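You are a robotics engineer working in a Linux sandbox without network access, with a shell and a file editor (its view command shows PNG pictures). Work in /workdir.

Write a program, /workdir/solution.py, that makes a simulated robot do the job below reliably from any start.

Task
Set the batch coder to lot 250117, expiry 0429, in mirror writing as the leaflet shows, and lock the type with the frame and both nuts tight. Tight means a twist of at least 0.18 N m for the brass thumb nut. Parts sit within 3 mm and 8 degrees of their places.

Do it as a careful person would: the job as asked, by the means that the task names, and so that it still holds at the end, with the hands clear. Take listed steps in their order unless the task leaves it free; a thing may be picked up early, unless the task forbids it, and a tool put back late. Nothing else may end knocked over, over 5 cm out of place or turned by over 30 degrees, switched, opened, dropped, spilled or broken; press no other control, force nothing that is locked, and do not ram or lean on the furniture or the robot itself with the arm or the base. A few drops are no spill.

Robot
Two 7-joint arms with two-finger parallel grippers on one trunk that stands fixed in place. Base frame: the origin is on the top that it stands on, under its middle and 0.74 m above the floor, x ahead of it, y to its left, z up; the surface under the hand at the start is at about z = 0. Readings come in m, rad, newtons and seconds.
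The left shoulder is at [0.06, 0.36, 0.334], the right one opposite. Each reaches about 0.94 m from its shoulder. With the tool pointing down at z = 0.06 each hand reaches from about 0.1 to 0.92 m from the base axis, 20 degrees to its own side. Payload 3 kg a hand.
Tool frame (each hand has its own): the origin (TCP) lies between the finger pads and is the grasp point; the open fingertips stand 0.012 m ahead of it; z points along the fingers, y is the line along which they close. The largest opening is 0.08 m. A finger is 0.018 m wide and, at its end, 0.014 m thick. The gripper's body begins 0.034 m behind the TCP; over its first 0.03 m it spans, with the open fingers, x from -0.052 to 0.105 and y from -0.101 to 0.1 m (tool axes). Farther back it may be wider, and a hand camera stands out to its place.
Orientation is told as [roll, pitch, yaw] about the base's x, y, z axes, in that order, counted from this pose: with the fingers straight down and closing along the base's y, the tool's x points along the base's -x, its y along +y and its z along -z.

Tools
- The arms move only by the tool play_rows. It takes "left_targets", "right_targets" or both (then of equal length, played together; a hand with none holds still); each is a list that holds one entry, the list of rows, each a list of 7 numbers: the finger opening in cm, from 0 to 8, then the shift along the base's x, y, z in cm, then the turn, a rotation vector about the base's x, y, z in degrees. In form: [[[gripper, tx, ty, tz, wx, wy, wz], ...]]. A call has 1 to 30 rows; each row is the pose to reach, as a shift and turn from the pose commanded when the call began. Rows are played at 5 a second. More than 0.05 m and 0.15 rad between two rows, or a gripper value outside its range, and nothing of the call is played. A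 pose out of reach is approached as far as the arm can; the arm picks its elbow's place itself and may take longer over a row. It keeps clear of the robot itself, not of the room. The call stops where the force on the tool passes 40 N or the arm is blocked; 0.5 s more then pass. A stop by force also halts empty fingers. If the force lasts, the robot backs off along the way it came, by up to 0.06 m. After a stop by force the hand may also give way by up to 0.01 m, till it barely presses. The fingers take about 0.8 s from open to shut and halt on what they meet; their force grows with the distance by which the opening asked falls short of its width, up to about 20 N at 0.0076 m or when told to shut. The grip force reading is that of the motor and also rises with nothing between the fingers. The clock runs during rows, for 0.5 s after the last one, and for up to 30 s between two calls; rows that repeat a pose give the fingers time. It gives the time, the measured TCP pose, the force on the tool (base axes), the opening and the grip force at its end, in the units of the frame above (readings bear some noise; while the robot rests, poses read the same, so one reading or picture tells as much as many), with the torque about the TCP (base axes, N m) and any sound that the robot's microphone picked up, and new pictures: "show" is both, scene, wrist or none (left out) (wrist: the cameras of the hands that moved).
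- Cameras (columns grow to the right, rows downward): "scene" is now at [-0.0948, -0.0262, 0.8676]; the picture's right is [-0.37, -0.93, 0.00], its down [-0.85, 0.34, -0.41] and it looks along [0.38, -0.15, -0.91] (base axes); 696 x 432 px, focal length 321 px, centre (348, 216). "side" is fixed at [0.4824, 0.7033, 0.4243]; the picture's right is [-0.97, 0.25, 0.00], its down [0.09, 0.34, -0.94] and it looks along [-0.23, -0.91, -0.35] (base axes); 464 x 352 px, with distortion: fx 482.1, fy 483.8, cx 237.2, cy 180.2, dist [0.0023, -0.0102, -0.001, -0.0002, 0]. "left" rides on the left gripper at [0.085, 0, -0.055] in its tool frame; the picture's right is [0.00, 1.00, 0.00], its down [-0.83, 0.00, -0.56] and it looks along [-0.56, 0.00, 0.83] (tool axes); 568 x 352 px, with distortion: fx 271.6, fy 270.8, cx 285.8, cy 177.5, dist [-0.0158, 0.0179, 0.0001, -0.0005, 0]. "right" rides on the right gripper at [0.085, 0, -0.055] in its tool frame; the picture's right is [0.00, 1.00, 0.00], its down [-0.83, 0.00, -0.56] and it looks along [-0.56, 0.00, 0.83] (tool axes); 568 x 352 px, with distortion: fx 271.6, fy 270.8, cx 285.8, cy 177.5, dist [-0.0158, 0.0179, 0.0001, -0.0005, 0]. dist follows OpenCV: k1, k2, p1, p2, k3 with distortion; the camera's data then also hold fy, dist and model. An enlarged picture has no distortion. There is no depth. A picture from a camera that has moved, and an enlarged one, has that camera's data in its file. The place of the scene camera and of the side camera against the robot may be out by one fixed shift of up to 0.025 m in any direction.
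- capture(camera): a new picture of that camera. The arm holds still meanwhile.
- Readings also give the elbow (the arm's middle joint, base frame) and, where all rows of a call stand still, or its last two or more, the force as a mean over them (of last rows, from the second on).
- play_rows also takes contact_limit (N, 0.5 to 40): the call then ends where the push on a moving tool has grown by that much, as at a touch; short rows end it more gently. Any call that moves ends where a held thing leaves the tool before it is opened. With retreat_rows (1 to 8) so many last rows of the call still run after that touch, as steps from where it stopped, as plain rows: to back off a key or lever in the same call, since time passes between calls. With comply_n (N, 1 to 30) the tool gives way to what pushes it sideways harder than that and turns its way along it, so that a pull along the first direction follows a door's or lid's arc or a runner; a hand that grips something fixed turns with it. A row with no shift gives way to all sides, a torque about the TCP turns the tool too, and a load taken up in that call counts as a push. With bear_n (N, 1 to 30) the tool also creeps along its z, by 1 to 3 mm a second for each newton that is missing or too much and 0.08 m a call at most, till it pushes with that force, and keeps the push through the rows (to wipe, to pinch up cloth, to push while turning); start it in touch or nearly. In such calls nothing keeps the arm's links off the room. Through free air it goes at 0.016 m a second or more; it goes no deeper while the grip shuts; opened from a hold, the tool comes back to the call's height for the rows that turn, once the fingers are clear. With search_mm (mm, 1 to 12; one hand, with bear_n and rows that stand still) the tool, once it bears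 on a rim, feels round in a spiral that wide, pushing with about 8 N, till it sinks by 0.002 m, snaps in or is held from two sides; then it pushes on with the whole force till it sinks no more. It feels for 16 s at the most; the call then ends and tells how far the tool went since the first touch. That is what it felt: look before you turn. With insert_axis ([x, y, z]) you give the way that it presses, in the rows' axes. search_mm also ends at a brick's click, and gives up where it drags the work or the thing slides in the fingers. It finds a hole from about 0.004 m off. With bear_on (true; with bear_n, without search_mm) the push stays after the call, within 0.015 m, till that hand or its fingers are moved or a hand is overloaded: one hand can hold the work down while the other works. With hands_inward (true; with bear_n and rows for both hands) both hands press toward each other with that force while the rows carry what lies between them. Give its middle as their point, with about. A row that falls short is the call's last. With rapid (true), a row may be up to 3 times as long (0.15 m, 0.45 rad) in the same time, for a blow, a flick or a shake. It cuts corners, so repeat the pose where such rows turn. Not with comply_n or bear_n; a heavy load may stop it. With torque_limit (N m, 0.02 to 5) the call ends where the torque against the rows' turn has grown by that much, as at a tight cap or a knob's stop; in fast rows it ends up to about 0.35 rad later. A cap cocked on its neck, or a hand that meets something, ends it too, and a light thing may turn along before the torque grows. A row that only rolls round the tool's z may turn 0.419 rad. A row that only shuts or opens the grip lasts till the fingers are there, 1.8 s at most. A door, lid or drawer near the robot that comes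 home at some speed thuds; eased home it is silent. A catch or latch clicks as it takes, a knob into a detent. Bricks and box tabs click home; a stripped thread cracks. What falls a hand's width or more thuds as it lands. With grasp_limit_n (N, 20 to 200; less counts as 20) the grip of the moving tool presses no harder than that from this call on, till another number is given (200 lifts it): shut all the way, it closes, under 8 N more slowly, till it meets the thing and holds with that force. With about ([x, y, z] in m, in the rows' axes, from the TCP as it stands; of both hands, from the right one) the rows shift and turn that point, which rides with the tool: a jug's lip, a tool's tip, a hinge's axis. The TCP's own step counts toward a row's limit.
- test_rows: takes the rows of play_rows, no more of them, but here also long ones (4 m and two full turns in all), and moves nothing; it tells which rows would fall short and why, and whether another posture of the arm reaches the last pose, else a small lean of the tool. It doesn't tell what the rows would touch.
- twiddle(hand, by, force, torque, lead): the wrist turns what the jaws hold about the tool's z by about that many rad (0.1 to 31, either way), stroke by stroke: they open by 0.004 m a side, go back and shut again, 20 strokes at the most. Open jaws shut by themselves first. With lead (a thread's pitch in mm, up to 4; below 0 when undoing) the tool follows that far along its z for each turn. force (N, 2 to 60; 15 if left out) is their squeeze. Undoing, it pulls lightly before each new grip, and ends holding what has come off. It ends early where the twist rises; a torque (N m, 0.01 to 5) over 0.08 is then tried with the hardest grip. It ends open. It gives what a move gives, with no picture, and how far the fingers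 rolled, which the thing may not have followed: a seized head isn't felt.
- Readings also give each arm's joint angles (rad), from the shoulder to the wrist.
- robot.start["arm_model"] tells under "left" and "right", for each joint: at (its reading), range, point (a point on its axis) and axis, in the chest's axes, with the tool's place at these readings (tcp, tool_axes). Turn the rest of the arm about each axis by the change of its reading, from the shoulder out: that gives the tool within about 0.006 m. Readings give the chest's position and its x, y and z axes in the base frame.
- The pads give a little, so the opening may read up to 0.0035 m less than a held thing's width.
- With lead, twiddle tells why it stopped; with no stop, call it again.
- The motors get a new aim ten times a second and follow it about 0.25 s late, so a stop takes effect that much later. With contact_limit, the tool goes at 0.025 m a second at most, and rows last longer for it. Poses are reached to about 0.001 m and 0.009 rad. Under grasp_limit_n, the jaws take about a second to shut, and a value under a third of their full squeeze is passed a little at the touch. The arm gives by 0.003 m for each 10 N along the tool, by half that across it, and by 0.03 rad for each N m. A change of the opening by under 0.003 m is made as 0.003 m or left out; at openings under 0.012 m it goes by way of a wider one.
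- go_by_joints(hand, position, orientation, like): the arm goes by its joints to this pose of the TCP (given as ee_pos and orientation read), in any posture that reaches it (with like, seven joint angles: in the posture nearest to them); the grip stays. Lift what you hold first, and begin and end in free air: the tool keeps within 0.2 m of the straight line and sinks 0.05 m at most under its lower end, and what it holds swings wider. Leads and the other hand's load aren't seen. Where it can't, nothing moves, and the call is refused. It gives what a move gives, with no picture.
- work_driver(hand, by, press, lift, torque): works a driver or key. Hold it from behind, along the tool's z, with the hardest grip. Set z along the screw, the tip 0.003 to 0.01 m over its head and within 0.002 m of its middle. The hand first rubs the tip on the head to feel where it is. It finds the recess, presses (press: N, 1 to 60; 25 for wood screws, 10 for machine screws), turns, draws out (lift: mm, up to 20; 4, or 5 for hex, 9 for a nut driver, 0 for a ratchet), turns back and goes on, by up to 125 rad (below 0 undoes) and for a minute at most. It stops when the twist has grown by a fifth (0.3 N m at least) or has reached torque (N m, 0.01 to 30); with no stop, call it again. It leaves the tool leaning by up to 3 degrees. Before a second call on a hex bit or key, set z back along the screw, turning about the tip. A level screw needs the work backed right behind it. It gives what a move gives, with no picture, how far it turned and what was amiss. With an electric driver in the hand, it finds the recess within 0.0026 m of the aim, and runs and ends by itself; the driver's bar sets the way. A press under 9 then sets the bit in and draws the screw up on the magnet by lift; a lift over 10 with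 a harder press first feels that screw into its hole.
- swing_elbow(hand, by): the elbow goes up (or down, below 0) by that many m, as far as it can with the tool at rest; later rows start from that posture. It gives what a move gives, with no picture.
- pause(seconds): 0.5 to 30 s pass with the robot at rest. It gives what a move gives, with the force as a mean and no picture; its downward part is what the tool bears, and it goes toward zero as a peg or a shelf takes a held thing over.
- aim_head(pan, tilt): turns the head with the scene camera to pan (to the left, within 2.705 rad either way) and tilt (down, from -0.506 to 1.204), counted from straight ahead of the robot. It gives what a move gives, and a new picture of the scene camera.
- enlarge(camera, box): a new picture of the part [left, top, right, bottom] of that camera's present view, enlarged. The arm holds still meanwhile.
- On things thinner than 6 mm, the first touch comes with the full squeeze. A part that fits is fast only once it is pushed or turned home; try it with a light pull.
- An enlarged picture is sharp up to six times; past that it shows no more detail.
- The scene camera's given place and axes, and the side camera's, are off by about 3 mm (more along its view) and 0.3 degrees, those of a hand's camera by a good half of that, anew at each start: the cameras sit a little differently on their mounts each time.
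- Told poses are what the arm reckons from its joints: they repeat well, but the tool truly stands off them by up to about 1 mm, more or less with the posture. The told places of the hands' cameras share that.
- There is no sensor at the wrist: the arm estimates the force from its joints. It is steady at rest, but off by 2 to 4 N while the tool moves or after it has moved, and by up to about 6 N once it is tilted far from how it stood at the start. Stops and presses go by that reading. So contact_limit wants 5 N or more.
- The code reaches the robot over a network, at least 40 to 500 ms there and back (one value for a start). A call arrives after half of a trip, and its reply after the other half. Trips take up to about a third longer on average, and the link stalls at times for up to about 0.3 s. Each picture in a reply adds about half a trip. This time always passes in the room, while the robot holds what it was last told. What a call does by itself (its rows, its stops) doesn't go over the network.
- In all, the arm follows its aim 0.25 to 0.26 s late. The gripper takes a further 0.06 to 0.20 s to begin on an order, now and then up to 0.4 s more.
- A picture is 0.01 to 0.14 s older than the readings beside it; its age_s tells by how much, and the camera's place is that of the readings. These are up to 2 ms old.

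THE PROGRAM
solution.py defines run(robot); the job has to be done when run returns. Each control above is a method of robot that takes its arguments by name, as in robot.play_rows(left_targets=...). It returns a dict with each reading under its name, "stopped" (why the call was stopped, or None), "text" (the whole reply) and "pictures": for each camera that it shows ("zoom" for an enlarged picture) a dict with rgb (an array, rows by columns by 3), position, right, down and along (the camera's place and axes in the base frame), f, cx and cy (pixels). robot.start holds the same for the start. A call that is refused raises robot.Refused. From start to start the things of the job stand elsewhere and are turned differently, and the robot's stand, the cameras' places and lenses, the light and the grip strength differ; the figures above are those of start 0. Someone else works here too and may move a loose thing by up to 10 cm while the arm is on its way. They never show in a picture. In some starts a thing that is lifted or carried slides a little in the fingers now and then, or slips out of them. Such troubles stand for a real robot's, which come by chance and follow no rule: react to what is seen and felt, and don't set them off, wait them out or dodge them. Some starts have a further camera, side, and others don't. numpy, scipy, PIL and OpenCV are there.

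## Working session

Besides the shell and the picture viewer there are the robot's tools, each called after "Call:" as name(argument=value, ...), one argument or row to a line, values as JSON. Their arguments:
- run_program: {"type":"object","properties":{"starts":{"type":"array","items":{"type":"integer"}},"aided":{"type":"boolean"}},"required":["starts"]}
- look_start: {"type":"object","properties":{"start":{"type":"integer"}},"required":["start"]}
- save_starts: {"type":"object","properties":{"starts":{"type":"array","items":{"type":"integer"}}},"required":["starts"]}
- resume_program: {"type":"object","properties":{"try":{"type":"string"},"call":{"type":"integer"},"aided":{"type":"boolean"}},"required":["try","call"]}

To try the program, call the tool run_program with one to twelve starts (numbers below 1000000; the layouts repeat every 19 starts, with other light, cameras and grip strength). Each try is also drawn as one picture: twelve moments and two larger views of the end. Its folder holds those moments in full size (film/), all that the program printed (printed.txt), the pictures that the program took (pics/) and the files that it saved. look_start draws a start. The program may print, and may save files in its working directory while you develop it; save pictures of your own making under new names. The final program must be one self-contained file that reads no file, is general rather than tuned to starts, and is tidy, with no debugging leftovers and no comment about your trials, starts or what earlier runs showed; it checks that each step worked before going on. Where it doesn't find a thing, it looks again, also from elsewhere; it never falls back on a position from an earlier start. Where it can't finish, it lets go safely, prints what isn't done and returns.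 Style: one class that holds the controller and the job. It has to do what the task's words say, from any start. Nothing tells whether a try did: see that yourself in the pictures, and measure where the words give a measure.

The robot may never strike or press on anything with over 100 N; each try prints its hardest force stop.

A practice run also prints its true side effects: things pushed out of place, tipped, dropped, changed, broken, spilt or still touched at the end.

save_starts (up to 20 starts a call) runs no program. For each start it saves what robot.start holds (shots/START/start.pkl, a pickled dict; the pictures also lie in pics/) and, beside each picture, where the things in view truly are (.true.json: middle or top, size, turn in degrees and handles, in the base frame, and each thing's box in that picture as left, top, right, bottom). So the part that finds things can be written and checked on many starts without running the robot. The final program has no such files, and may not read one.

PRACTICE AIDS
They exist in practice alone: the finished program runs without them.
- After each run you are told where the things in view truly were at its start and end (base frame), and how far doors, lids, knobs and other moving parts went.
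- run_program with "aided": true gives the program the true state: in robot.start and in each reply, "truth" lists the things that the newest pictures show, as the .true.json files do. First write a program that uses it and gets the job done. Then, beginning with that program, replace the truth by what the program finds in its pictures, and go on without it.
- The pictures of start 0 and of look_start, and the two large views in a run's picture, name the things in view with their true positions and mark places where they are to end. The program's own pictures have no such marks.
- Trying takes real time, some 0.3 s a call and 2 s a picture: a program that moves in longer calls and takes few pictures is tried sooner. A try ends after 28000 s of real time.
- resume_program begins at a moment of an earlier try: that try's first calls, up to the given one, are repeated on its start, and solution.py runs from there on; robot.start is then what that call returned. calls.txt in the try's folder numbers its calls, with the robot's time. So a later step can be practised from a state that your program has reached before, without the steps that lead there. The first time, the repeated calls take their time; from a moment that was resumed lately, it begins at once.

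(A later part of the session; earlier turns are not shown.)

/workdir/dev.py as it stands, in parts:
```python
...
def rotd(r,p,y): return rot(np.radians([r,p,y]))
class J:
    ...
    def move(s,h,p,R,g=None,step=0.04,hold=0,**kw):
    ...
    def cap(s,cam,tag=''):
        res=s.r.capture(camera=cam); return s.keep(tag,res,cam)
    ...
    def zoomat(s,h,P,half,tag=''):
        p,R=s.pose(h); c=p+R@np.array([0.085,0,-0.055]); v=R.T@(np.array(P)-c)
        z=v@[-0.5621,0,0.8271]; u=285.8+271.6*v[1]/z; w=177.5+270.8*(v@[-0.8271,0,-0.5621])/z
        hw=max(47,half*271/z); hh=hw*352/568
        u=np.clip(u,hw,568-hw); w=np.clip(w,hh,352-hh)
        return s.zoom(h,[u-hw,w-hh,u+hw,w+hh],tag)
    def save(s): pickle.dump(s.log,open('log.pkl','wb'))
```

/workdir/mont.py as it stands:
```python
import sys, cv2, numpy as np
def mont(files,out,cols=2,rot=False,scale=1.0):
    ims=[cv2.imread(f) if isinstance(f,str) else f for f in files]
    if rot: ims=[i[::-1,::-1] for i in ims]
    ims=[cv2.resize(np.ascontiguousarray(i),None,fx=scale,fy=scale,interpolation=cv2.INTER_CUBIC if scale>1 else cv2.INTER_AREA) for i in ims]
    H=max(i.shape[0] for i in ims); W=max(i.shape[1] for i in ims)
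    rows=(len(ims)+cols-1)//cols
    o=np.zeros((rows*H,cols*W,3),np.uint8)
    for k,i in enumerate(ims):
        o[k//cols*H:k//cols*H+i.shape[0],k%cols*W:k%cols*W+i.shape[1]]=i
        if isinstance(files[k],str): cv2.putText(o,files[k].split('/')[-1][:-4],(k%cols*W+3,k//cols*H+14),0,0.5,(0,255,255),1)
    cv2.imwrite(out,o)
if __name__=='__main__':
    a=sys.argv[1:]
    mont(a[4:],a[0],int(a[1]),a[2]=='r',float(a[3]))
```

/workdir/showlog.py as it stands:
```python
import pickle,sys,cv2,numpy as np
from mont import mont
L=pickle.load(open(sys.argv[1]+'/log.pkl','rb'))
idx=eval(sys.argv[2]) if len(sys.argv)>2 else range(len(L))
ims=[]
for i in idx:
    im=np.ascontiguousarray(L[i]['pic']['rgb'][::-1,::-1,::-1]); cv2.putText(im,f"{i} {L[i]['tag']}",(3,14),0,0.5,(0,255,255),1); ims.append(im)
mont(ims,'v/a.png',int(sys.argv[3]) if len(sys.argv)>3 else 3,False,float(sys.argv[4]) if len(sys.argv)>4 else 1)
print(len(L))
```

View /workdir/v/a.png

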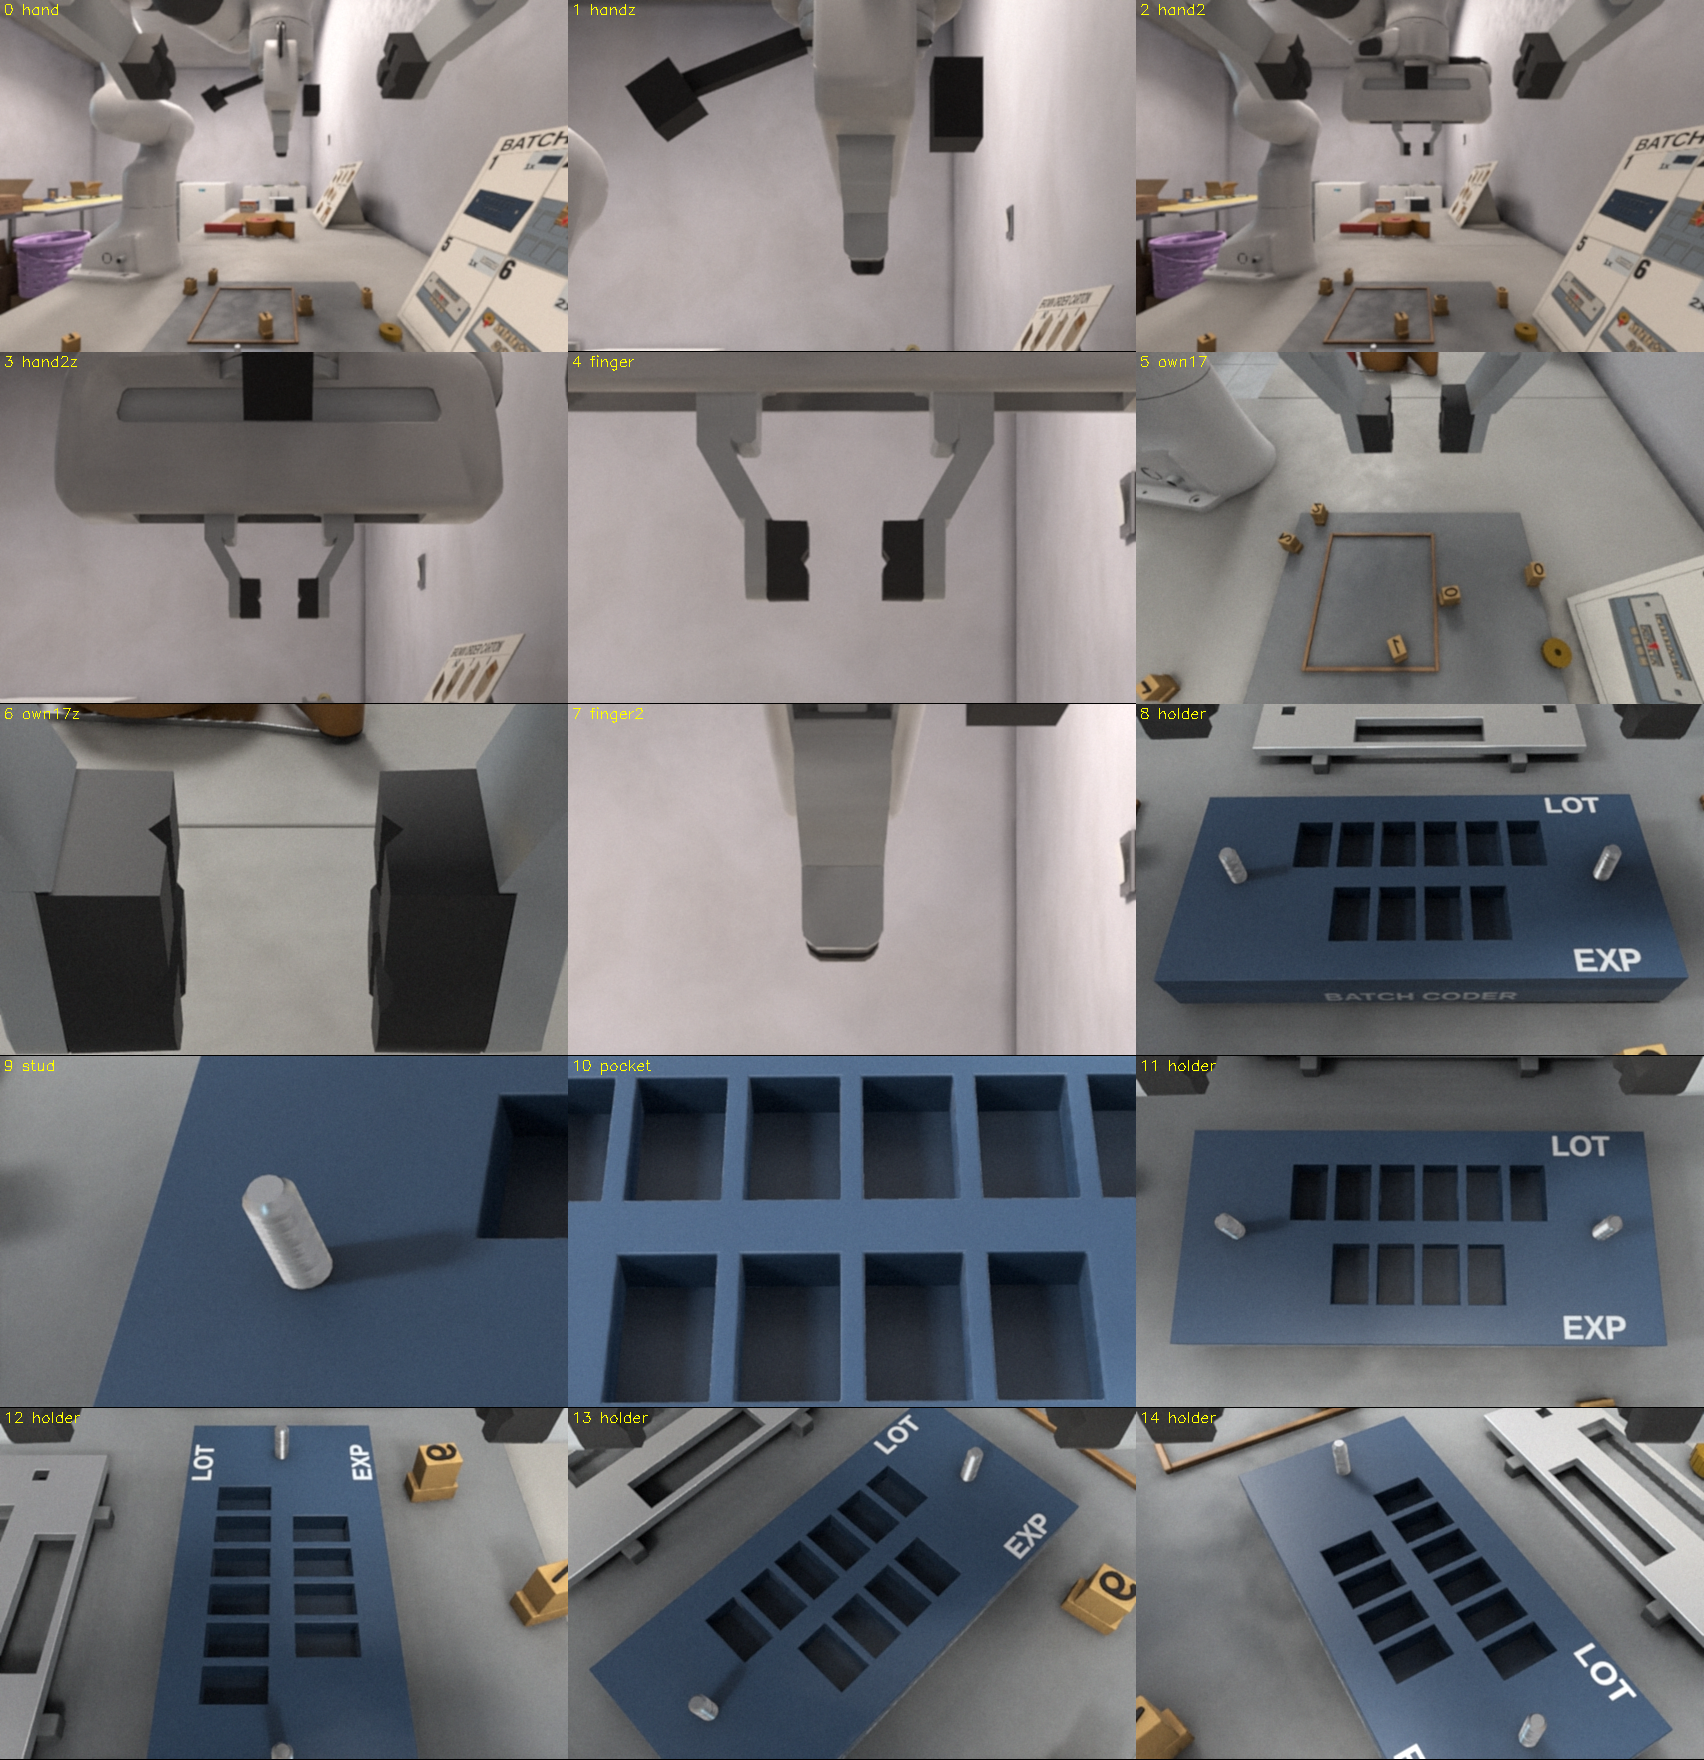

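```bash
cd /workdir; cat > geo.py <<'E'
import numpy as np, cv2, pickle
def Rm(p): return np.array([p['right'],p['down'],p['along']])
def proj(p,P):
    q=(np.atleast_2d(P)-p['position'])@Rm(p).T
    return np.c_[p['cx']+p['f']*q[:,0]/q[:,2], p['cy']+p.get('fy',p['f'])*q[:,1]/q[:,2]]
def back(p,uv,val,ax=2):
    uv=np.atleast_2d(uv).astype(float)
    d=np.c_[(uv[:,0]-p['cx'])/p['f'],(uv[:,1]-p['cy'])/p.get('fy',p['f']),np.ones(len(uv))]@Rm(p)
    t=(val-p['position'][ax])/d[:,ax]
    return p['position']+d*t[:,None]
E
python3 - <<'E'
from geo import *
np.set_printoptions(precision=1,suppress=True)
L=pickle.load(open('runs/003_start3/log.pkl','rb'))
def pts(i,uvs,y):
    p=L[i]['pic']; H,W=p['rgb'].shape[:2]; ox=(i%3)*568; oy=(i//3)*352
    uv=np.array(uvs,float)-[ox,oy]; uv=[W-1,H-1]-uv
    return (back(p,uv,y,1)-L[i]['st']['left_ee_pos'])*1000
print('cam box',pts(1,[(625,87),(668,58),(707,114),(668,141)],0.12-0.013))
print('box2',pts(1,[(930,57),(983,57),(983,140),(930,140)],0.12-0.03), pts(1,[(930,152),(978,152)],0.12+0.03))
print('body',pts(1,[(815,100),(915,100),(822,115),(833,197),(900,197)],0.12-0.095))
print('body2',pts(1,[(833,197),(900,197)],0.12+0.095))
print('hand2',pts(3,[(55,480),(503,480),(85,520),(470,520)],0.12-0.01), pts(3,[(243,420),(313,420)],0.12-0.09))
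print('finger',pts(4,[(697,395),(697,443),(745,518),(746,598),(808,600),(808,520),(766,520),(882,600),(882,520),(944,598),(993,443),(760,455),(735,455)],0.12-0.009))
print('finger2',pts(7,[(802,866),(884,866),(802,935),(884,935),(812,950),(873,950),(793,725),(893,725)],0.12-0.023))
print(L[2]['st']['left_width'])
E
```

```text
cam box [[-109.1  -13.1   67.1]
 [ -90.   -13.1   80. ]
 [ -72.5  -13.1   55. ]
 [ -89.9  -13.1   43. ]]
box2 [[ 25.6 -30.1  74.9]
 [ 48.2 -30.1  74.9]
 [ 48.2 -30.1  39.5]
 [ 25.6 -30.1  39.5]] [[30.1 29.9 47.5]
 [54.1 29.9 47.5]]
body [[-18.9 -95.1  38.2]
 [ 15.6 -95.1  38.2]
 [-16.5 -95.1  33.1]
 [-12.7 -95.1   4.8]
 [ 10.4 -95.1   4.8]]
body2 [[-21.2  94.9  35.5]
 [ 17.6  94.9  35.5]]
hand2 [[-101.9  -10.1   48.3]
 [  99.6  -10.1   48.2]
 [ -88.5  -10.1   30.3]
 [  84.7  -10.1   30.2]] [[-13.7 -90.1  49.9]
 [ 10.9 -90.1  49.9]]
finger [[-34.9  -9.1  32.9]
 [-34.9  -9.1  22. ]
 [-24.1  -9.1   4.9]
 [-23.8  -9.1 -13.2]
 [ -9.8  -9.1 -13.7]
 [ -9.8  -9.1   4.5]
 [-19.3  -9.1   4.5]
 [  7.   -9.1 -13.7]
 [  7.   -9.1   4.5]
 [ 21.1  -9.1 -13.2]
 [ 32.3  -9.1  22. ]
 [-20.6  -9.1  19.3]
 [-26.3  -9.1  19.3]]
finger2 [[-10.1 -22.7   4.9]
 [  7.8 -22.7   4.9]
 [-10.1 -22.7 -10.2]
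 [  7.8 -22.7 -10.2]
 [ -7.9 -22.7 -13.5]
 [  5.4 -22.7 -13.5]
 [-12.  -22.7  35.7]
 [  9.8 -22.7  35.7]]
0.0173
```

```bash
cd /workdir; python3 - <<'E'
from geo import *
from mont import mont
np.set_printoptions(precision=1,suppress=True)
L=pickle.load(open('runs/003_start3/log.pkl','rb'))
def rect(i,c,z,w,h,s=5):
    p=L[i]['pic']
    ys,xs=np.meshgrid(c[1]-(np.arange(w*s)/s-w/2)/1000,c[0]-(np.arange(h*s)/s-h/2)/1000)
    uv=proj(p,np.c_[xs.ravel(),ys.ravel(),np.full(xs.size,z)]).astype(np.float32).reshape(h*s,w*s,2)
    im=cv2.remap(p['rgb'],uv[...,0],uv[...,1],cv2.INTER_CUBIC)[:,:,::-1].copy()
    im=np.clip(im*1.4,0,255).astype(np.uint8)
    for k in range(-w//2,w//2+1):
        if k%10==0: cv2.line(im,(int((k+w/2)*s),0),(int((k+w/2)*s),8),(0,255,255)); cv2.putText(im,str(k),(int((k+w/2)*s)-8,20),0,0.35,(0,255,255))
    for k in range(-h//2,h//2+1):
        if k%10==0: cv2.line(im,(0,int((k+h/2)*s)),(8,int((k+h/2)*s)),(0,255,255)); cv2.putText(im,str(k),(10,int((k+h/2)*s)+3),0,0.35,(0,255,255))
    return im
print([(i,l['tag']) for i,l in enumerate(L)][14:])
mont([rect(11,(0.32,-0.07),0.03,200,100),rect(19,(0.435,-0.07),0.021,200,100)],'v/a.png',1)
E
```

```text
[(14, 'holder'), (15, 'holder'), (16, 'stud'), (17, 'pocket'), (18, 'frame'), (19, 'frame'), (20, 'frame'), (21, 'frame')]
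```

View /workdir/v/a.png

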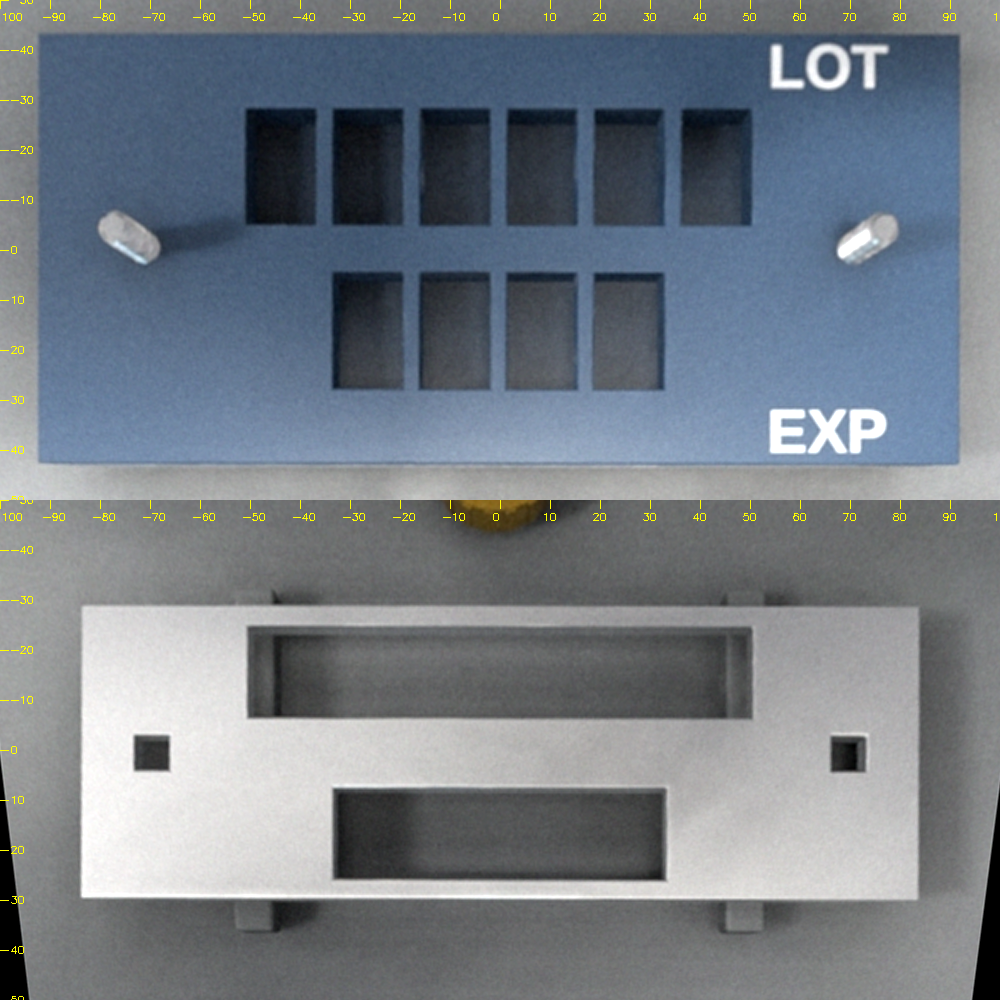

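```bash
cd /workdir; cat > /tmp/dims.py <<'E'
import sys; sys.path.insert(0,'/workdir')
from geo import *
from scipy.spatial.transform import Rotation as Rot
from scipy.optimize import least_squares
from scipy.ndimage import map_coordinates
np.set_printoptions(precision=3,suppress=True,linewidth=150)
L=pickle.load(open('runs/003_start3/log.pkl','rb'))
def rectpts(cx,cy,w,h,n=12):
    t=np.linspace(-0.4,0.4,n); P=[];N=[]
    for s in(-1,1):
        P+=[(cx+s*w/2,cy+a*h) for a in t]; N+=[(s,0)]*n
        P+=[(cx+a*w,cy+s*h/2) for a in t]; N+=[(0,s)]*n
    return np.array(P),np.array(N,float)
def holder(d):
    P=[];N=[];S=[]
    p,n=rectpts(0,0,180,84,40);P+=[p];N+=[n];S+=[np.zeros(len(p))]
    for k in range(6): p,n=rectpts((k-2.5)*d[0],d[3],d[1],d[2]);P+=[p];N+=[n];S+=[np.ones(len(p))]
    for k in range(4): p,n=rectpts((k-1.5)*d[0],-d[4],d[1],d[2]);P+=[p];N+=[n];S+=[np.ones(len(p))]
    P=np.vstack(P);N=np.vstack(N)
    return np.c_[P,np.zeros(len(P))]/1000,np.c_[N,np.zeros(len(P))],np.concatenate(S)
def frame(d):
    P=[];N=[]
    for a in [(0,0,166,58,40),(0,d[3],d[0],d[2],30),(0,-d[4],d[1],d[2],20),(d[5],0,d[6],d[6],6),(-d[5],0,d[6],d[6],6)]:
        p,n=rectpts(*a);P+=[p];N+=[n*(1 if len(P)>1 else -1)]
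    P=np.vstack(P);N=np.vstack(N)
    return np.c_[P,np.zeros(len(P))]/1000,np.c_[N,np.zeros(len(P))],np.ones(len(P))
def fit(p,model,d,c):
    g=cv2.GaussianBlur(p['rgb'].astype(np.float32).mean(2),(0,0),0.6)
    x=np.r_[0,0,0,0,0,0,d]
    def W(x):
        P,N,S=model(x[6:]); R=Rot.from_rotvec(x[3:6]*np.pi/180).as_matrix()@Rot.from_euler('z',-90,degrees=True).as_matrix()
        return P@R.T+c+x[:3]/1000,N@R.T,S
    for rng in (8,6,4,3,2,2):
        P,N,S=W(x); uv=proj(p,P); T=np.cross(N,[0,0,1]); t=proj(p,P+T*1e-4)-uv; n=np.c_[t[:,1],-t[:,0]]; n/=np.linalg.norm(n,axis=1)[:,None]
        n*=np.sign(((proj(p,P+N*1e-4)-uv)*n).sum(1))[:,None]
        s=np.arange(-rng-1,rng+1.01,0.25)
        q=uv[:,None]+n[:,None]*s[None,:,None]
        prof=map_coordinates(g,[q[...,1]-.5,q[...,0]-.5],order=1,mode='nearest')
        G=prof[:,4:]-prof[:,:-4]; G=np.where(S[:,None]>0,G,abs(G)); k=G.argmax(1); w=np.clip(G.max(1)/5,0,1)
        tgt=uv+n*s[2:-2][k][:,None]
        ok=(uv>3).all(1)&(uv<[564,348]).all(1); w=w*ok
        r=least_squares(lambda x:np.r_[w*((proj(p,W(x)[0])-tgt)*n).sum(1),(x[6:]-d)*0.01],x,loss='cauchy',f_scale=0.4); x=r.x
    return x,np.median(abs(r.fun))
for i in (8,11,12,13,14,15): print(i,*fit(L[i]['pic'],holder,np.array([17,13.8,22.8,16,16.]),np.array([0.32,-0.07,0.034])))
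for i in (18,19,20,21): print(i,*fit(L[i]['pic'],frame,np.array([100,66,18,16,16,69,7.]),np.array([0.435,-0.07,0.021])))
E
python3 /tmp/dims.py
```

```text
8 [-0.948  0.528  0.072 -0.052 -0.147 -0.113 17.052 13.792 22.673 16.033 16.037] 0.23516969618177294
11 [-0.763  0.62   0.669 -0.218 -0.186 -0.075 17.004 13.95  22.895 16.028 15.991] 0.2485111685410456
12 [ 0.923  1.217  0.53  -0.099 -0.161 -0.101 17.012 13.638 22.872 16.096 16.05 ] 0.21445988671614669
13 [-0.428  1.307  0.753 -0.145 -0.215 -0.097 17.003 13.66  22.739 16.103 15.934] 0.025488539870226118
14 [-0.789 -0.855  0.08   0.133  0.171 -0.087 17.052 13.739 22.746 15.898 16.225] 0.03380186586484802
15 [-0.592 -1.188 -0.356  0.119  0.136 -0.091 17.082 13.852 22.885 15.827 16.411] 0.2326676489689068
18 [-1.173 -1.157  2.021  0.001  0.045 -0.156 99.908 65.884 18.204 15.85  16.078 68.953  6.868] 0.015085462912851785
19 [ -0.717   0.341   1.698  -0.148  -0.323  -0.179 100.154  66.179  18.354  15.954  16.126  69.071   6.91 ] 0.015153858638470961
20 [-1.248  0.027  1.159 -0.157 -0.351 -0.177 99.978 66.116 18.103 15.931 16.069 69.006  6.822] 0.23911779000403954
21 [-0.215  1.1    1.805 -0.274  0.104 -0.172 99.781 65.709 18.222 15.929 16.027 68.856  6.724] 0.009384652661466954
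```

```bash
cd /workdir; cat > solution.py <<'E'
import sys; sys.path.insert(0,'/workdir')
from dev import *
import json,glob
def run(robot):
    j=J(robot)
    T={}
    t0=robot.start['truth']
    print(type(t0))
    things=t0['things'] if isinstance(t0,dict) else t0
    j.move('left',[0.42,0.35,0.3],rotd(0,0,0)); j.move('right',[0.42,-0.4,0.3],rotd(0,0,0))
    j.move('right',[0.42,-0.2,0.27],rotd(0,25,0)); j.cap('right','survey')
    extra=[t for t in j.log[-1]['truth'] if 'eight' in t['name']]
    j.move('left',[0.42,0.2,0.27],rotd(0,25,0)); j.cap('left','survey')
    j.move('left',[0.42,0.4,0.3],rotd(0,0,0))
    done=set()
    last='right'
    for t in sorted(things+extra,key=lambda t:t['centre'][1]):
        if not(('figure' in t['name']) or 'nut' in t['name']) or t['name'] in done: continue
        done.add(t['name'])
        c=np.array(t['centre']); h='left' if c[1]>0.05 else 'right'
        if h!=last: j.move('right',[0.42,-0.4,0.3],rotd(0,0,0)); last=h
        for pitch in ((0,30) if c[0]<0.45 else (0,15)):
            R=rotd(0,pitch,0)
            p=c-R@np.array([-0.5621,0,0.8271])*0.16-R@np.array([0.085,0,-0.055])
            p[0]=max(p[0],0.3)
            j.move(h,p,R,hold=1); j.zoomat(h,c,0.02,t['name']); j.log[-1]['thing']=t
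    j.save()
E
```

```text
(no output)
```

Call:
run_program(
  starts=[4,14],
  aided=true,
)

```text
start 4: the program ran to its end; ended at 50 s after 48 calls; force stops 0; side effects: none; picture: runs/004_start4/film.png
truly, at the start (base frame, m): blue type holder middle [0.316, 0.001, 0.029], turned -91.0 degrees; figure zero type middle [0.402, 0.258, 0.021], turned -48.0 degrees; figure zero type middle [0.435, 0.119, 0.021], turned -104.0 degrees; figure one type middle [0.479, 0.148, 0.021], turned -175.0 degrees; figure one type middle [0.203, 0.152, 0.021], turned 1.0 degrees; figure two type middle [0.211, 0.295, 0.021], turned 74.0 degrees; figure two type middle [0.23, 0.245, 0.021], turned -42.0 degrees; figure four type middle [0.491, -0.005, 0.021], turned 64.0 degrees; figure five type middle [0.388, -0.313, 0.021], turned -90.0 degrees; figure seven type middle [0.234, -0.32, 0.021], turned 136.0 degrees; figure nine type middle [0.236, -0.04, 0.021], turned 23.0 degrees; locking frame middle [0.431, 0.0, 0.019], turned -91.0 degrees; brass thumb nut middle [0.481, 0.19, 0.014], turned 73.0 degrees; brass thumb nut middle [0.429, -0.198, 0.014], turned 164.0 degrees; coder leaflet middle [0.621, -0.018, 0.133], turned -89.0 degrees; figure three type middle [0.338, -0.168, 0.021], turned -89.0 degrees
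truly, at the end (base frame, m): blue type holder middle [0.316, 0.001, 0.029], turned -91.0 degrees; figure zero type middle [0.402, 0.258, 0.021], turned -48.0 degrees; figure zero type middle [0.435, 0.119, 0.021], turned -104.0 degrees; figure one type middle [0.479, 0.148, 0.021], turned -175.0 degrees; figure one type middle [0.203, 0.152, 0.021], turned 1.0 degrees; figure two type middle [0.211, 0.295, 0.021], turned 74.0 degrees; figure two type middle [0.23, 0.245, 0.021], turned -42.0 degrees; figure four type middle [0.491, -0.005, 0.021], turned 64.0 degrees; figure five type middle [0.388, -0.313, 0.021], turned -90.0 degrees; figure seven type middle [0.234, -0.32, 0.021], turned 136.0 degrees; figure nine type middle [0.236, -0.04, 0.021], turned 23.0 degrees; locking frame middle [0.431, 0.0, 0.019], turned -91.0 degrees; brass thumb nut middle [0.481, 0.19, 0.014], turned 73.0 degrees; brass thumb nut middle [0.429, -0.198, 0.014], turned 164.0 degrees; coder work board middle [0.346, 0.001, 0.008], turned -91.0 degrees; figure eight type middle [0.278, -0.213, 0.021], turned -94.0 degrees
he arm can: row 1 (row 1: the arm would meet the robot's body; short by 0.037 m and 0.017 rad)"]
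move 15.8 right [0.3096, -0.3118, 0.1104] [-0.002, 0.035, -0.002] F [-0.2, 0.5, 1.5] T [0.03, -0.09, -0.05] w 0.0801 0.1 None ["right hand out of reach, approached as far as the arm can: row 1 (row 1: the arm would meet the robot's body; short by 0.023 m and 0.105 rad)"]
move 17.3 right [0.2999, -0.2129, 0.0985] [0.002, 0.004, 0.004] F [0.6, 2.0, 1.3] T [-0.16, 0.01, 0.02] w 0.0801 0.0 None []
move 19.3 right [0.3126, -0.2128, 0.0908] [-0.002, 0.515, 0.0] F [0.3, 0.2, 1.1] T [-0.17, 0.0, -0.09] w 0.0801 0.0 None []
move 21.2 right [0.4238, -0.1982, 0.0913] [-0.004, 0.002, -0.002] F [-0.4, 0.0, 1.6] T [0.11, -0.06, 0.08] w 0.0801 0.1 None []
move 23.1 right [0.463, -0.1979, 0.0832] [0.0, 0.522, -0.002] F [-1.1, 1.4, 2.4] T [-0.19, -0.33, 0.06] w 0.0801 0.2 None []
move 25.0 right [0.3336, -0.168, 0.0978] [0.003, 0.002, 0.003] F [0.8, 0.8, 3.0] T [-0.02, 0.05, 0.02] w 0.0801 0.1 None []
move 26.9 right [0.3723, -0.1682, 0.0907] [0.0, 0.525, -0.005] F [-2.2, 1.8, 2.0] T [-0.13, -0.33, 0.03] w 0.0801 0.0 None []
move 28.8 right [0.2993, -0.0398, 0.0988] [0.002, -0.002, 0.004] F [0.4, 0.2, -0.5] T [0.01, 0.06, 0.11] w 0.0801 0.1 None []
move 30.7 right [0.3008, -0.0405, 0.0907] [-0.007, 0.527, -0.008] F [-1.5, 1.9, 3.1] T [-0.26, -0.3, 0.13] w 0.0801 0.0 None []
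move 32.5 right [0.4857, -0.0044, 0.0976] [0.0, -0.005, 0.009] F [-2.0, 0.5, 0.7] T [-0.01, -0.22, 0.07] w 0.0801 0.0 None []
move 34.0 right [0.5061, -0.006, 0.0977] [0.0, 0.262, -0.004] F [0.9, 0.7, 1.9] T [-0.03, -0.03, 0.04] w 0.0801 0.1 None []
move 37.1 right [0.4197, -0.3995, 0.2997] [0.0, -0.003, -0.003] F [0.8, 0.5, 1.5] T [0.01, 0.12, 0.0] w 0.0801 0.0 None []
move 39.7 left [0.4297, 0.1186, 0.0981] [0.004, -0.003, 0.003] F [-0.6, 1.0, 0.3] T [-0.23, -0.16, 0.16] w 0.0801 0.1 None []
move 41.6 left [0.47, 0.1195, 0.0908] [-0.005, 0.527, -0.003] F [-0.6, -0.8, 0.9] T [-0.08, -0.06, 0.08] w 0.0801 0.1 None []
move 43.5 left [0.4737, 0.1473, 0.0984] [0.002, -0.006, 0.002] F [-0.5, -0.9, 0.9] T [-0.02, -0.18, 0.07] w 0.0801 0.1 None []
move 45.0 left [0.4945, 0.148, 0.0972] [-0.007, 0.269, -0.005] F [-1.5, 0.0, 0.8] T [-0.05, -0.05, 0.07] w 0.0801 0.0 None []
move 47.9 left [0.3, 0.2456, 0.0984] [0.003, -0.002, 0.002] F [0.0, -0.1, -1.0] T [-0.12, -0.01, -0.03] w 0.0801 0.0 None []
move 49.7 left [0.2996, 0.2444, 0.09] [0.004, 0.525, 0.003] F [-0.6, 0.7, 0.8] T [-0.2, -0.08, 0.16] w 0.0801 0.1 None []

start 14: the program ran to its end; ended at 51 s after 48 calls; force stops 0; side effects: none; picture: runs/004_start14/film.png
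truly, at the start (base frame, m): blue type holder middle [0.32, -0.02, 0.029], turned -90.0 degrees; figure zero type middle [0.429, 0.201, 0.021], turned 47.0 degrees; figure zero type middle [0.484, 0.147, 0.021], turned 131.0 degrees; figure one type middle [0.345, 0.149, 0.021], turned -85.0 degrees; figure one type middle [0.206, 0.298, 0.021], turned 27.0 degrees; figure two type middle [0.28, 0.222, 0.021], turned 77.0 degrees; figure two type middle [0.283, 0.293, 0.021], turned 147.0 degrees; figure four type middle [0.483, -0.168, 0.021], turned -113.0 degrees; figure five type middle [0.418, -0.306, 0.021], turned 99.0 degrees; figure seven type middle [0.274, -0.295, 0.021], turned 87.0 degrees; figure nine type middle [0.246, -0.136, 0.021], turned 115.0 degrees; locking frame middle [0.435, -0.02, 0.019], turned -90.0 degrees; brass thumb nut middle [0.396, 0.15, 0.014], turned -90.0 degrees; brass thumb nut middle [0.407, -0.141, 0.014], turned -170.0 degrees; coder leaflet middle [0.625, -0.02, 0.133], turned -90.0 degrees; figure three type middle [0.345, -0.189, 0.021], turned -88.0 degrees
truly, at the end (base frame, m): blue type holder middle [0.32, -0.02, 0.029], turned -90.0 degrees; figure zero type middle [0.429, 0.201, 0.021], turned 47.0 degrees; figure zero type middle [0.484, 0.147, 0.021], turned 131.0 degrees; figure one type middle [0.345, 0.149, 0.021], turned -85.0 degrees; figure one type middle [0.206, 0.298, 0.021], turned 27.0 degrees; figure two type middle [0.28, 0.222, 0.021], turned 77.0 degrees; figure two type middle [0.283, 0.293, 0.021], turned 147.0 degrees; figure four type middle [0.483, -0.168, 0.021], turned -113.0 degrees; figure five type middle [0.418, -0.306, 0.021], turned 99.0 degrees; figure seven type middle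 [0.274, -0.295, 0.021], turned 87.0 degrees; figure nine type middle [0.246, -0.136, 0.021], turned 115.0 degrees; locking frame middle [0.435, -0.02, 0.019], turned -90.0 degrees; brass thumb nut middle [0.396, 0.15, 0.014], turned -90.0 degrees; brass thumb nut middle [0.407, -0.141, 0.014], turned -170.0 degrees; coder work board middle [0.35, -0.02, 0.008], turned -90.0 degrees; figure eight type middle [0.285, -0.235, 0.021], turned -93.0 degrees
0.005, 0.017, -0.002] F [-1.1, 1.5, 0.6] T [0.03, -0.05, -0.02] w 0.0799 0.0 None ['right hand out of reach, approached as far as the arm can: row 5 (row 5: joint 4 at its end (1 is at the shoulder); short by 0.005 m and 0.017 rad)']
move 18.4 right [0.3091, -0.2946, 0.0905] [-0.005, 0.532, 0.002] F [0.1, 1.0, -1.4] T [0.04, 0.31, -0.01] w 0.0799 0.1 None []
move 20.3 right [0.2994, -0.2344, 0.0981] [0.001, -0.005, -0.005] F [-0.5, 0.6, -1.0] T [0.06, -0.05, 0.05] w 0.0799 0.0 None []
move 22.1 right [0.32, -0.2354, 0.091] [0.005, 0.527, 0.005] F [-1.1, -0.6, -3.4] T [0.0, 0.17, -0.07] w 0.0799 0.0 None []
move 24.0 right [0.3394, -0.1891, 0.098] [0.0, -0.002, -0.004] F [-0.9, 0.0, -0.8] T [-0.08, -0.03, -0.02] w 0.0799 0.1 None []
move 25.9 right [0.3799, -0.1889, 0.0904] [0.002, 0.523, 0.007] F [-0.8, -0.7, -1.5] T [0.09, 0.16, -0.08] w 0.0799 0.1 None []
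move 27.7 right [0.4776, -0.1682, 0.0984] [-0.002, 0.003, -0.004] F [-2.5, -0.4, -0.2] T [-0.11, -0.31, -0.03] w 0.0799 0.1 None []
move 29.1 right [0.4981, -0.1677, 0.0967] [0.002, 0.255, -0.002] F [-1.8, 0.3, -1.9] T [-0.15, 0.0, -0.14] w 0.0799 0.1 None []
move 30.6 right [0.4016, -0.1408, 0.0913] [0.002, 0.005, -0.002] F [-0.6, 0.0, -0.3] T [0.1, -0.13, -0.05] w 0.0799 0.0 None []
move 32.5 right [0.4418, -0.1411, 0.0841] [0.0, 0.524, 0.005] F [-1.5, 0.4, -2.6] T [0.09, 0.09, -0.12] w 0.0799 0.0 None []
move 34.3 right [0.3, -0.1365, 0.0978] [0.002, 0.0, 0.002] F [0.1, 0.1, -0.7] T [0.25, 0.13, -0.02] w 0.0799 0.0 None []
move 36.2 right [0.3001, -0.1359, 0.0906] [-0.002, 0.522, -0.005] F [-0.7, -0.8, -0.7] T [0.07, 0.07, -0.07] w 0.0799 0.0 None []
move 38.8 right [0.4206, -0.4, 0.3003] [-0.002, 0.003, 0.005] F [-2.6, 0.0, -0.9] T [0.01, -0.01, -0.01] w 0.0799 0.0 None []
move 41.3 left [0.4785, 0.1468, 0.0977] [-0.002, 0.0, 0.0] F [-0.2, 0.2, -0.7] T [0.05, 0.04, 0.1] w 0.0799 0.1 None []
move 42.8 left [0.4996, 0.1471, 0.0978] [0.002, 0.262, 0.0] F [-0.6, -0.6, -1.9] T [0.05, 0.1, -0.01] w 0.0799 0.0 None []
move 44.4 left [0.3403, 0.1495, 0.0984] [0.0, -0.002, 0.0] F [1.7, 0.2, -0.5] T [-0.03, 0.28, -0.03] w 0.0799 0.0 None []
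move 46.3 left [0.3796, 0.1491, 0.0901] [0.002, 0.522, 0.0] F [-0.3, -0.3, -0.5] T [0.07, 0.16, 0.01] w 0.0799 0.0 None []
move 49.1 left [0.2994, 0.2213, 0.0982] [-0.006, 0.002, 0.001] F [-0.2, -0.2, 0.7] T [0.01, 0.09, -0.16] w 0.0799 0.2 None []
move 51.0 left [0.3149, 0.2222, 0.0909] [0.007, 0.524, 0.003] F [-1.1, -2.2, -0.7] T [0.28, 0.05, -0.19] w 0.0799 0.1 None []
```

```bash
cd /workdir; ls runs; python3 showlog.py runs/005_start14 "range(22)" 5 0.6
```

```text
002_start0
003_start3
004_start14
004_start4Traceback (most recent call last):
  File "/workdir/showlog.py", line 3, in <module>
    L=pickle.load(open(sys.argv[1]+'/log.pkl','rb'))
                  ~~~~^^^^^^^^^^^^^^^^^^^^^^^^^^^^^
FileNotFoundError: [Errno 2] No such file or directory: 'runs/005_start14/log.pkl'
```

View /workdir/v/a.png

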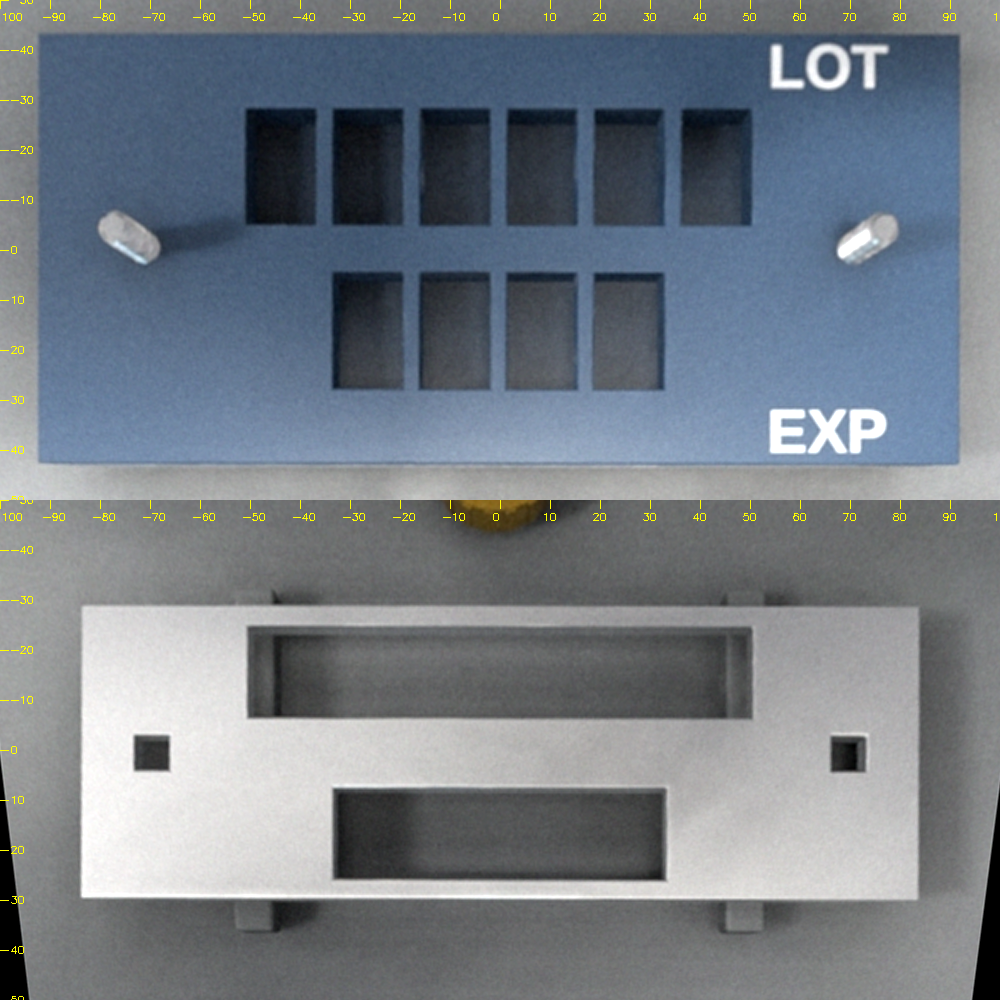

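```bash
cd /workdir; python3 showlog.py runs/004_start14 "range(2,22)" 5 0.6; cp v/a.png v/b.png;  python3 showlog.py runs/004_start14 "range(2)" 2 1.4
```

```text
22
22
```

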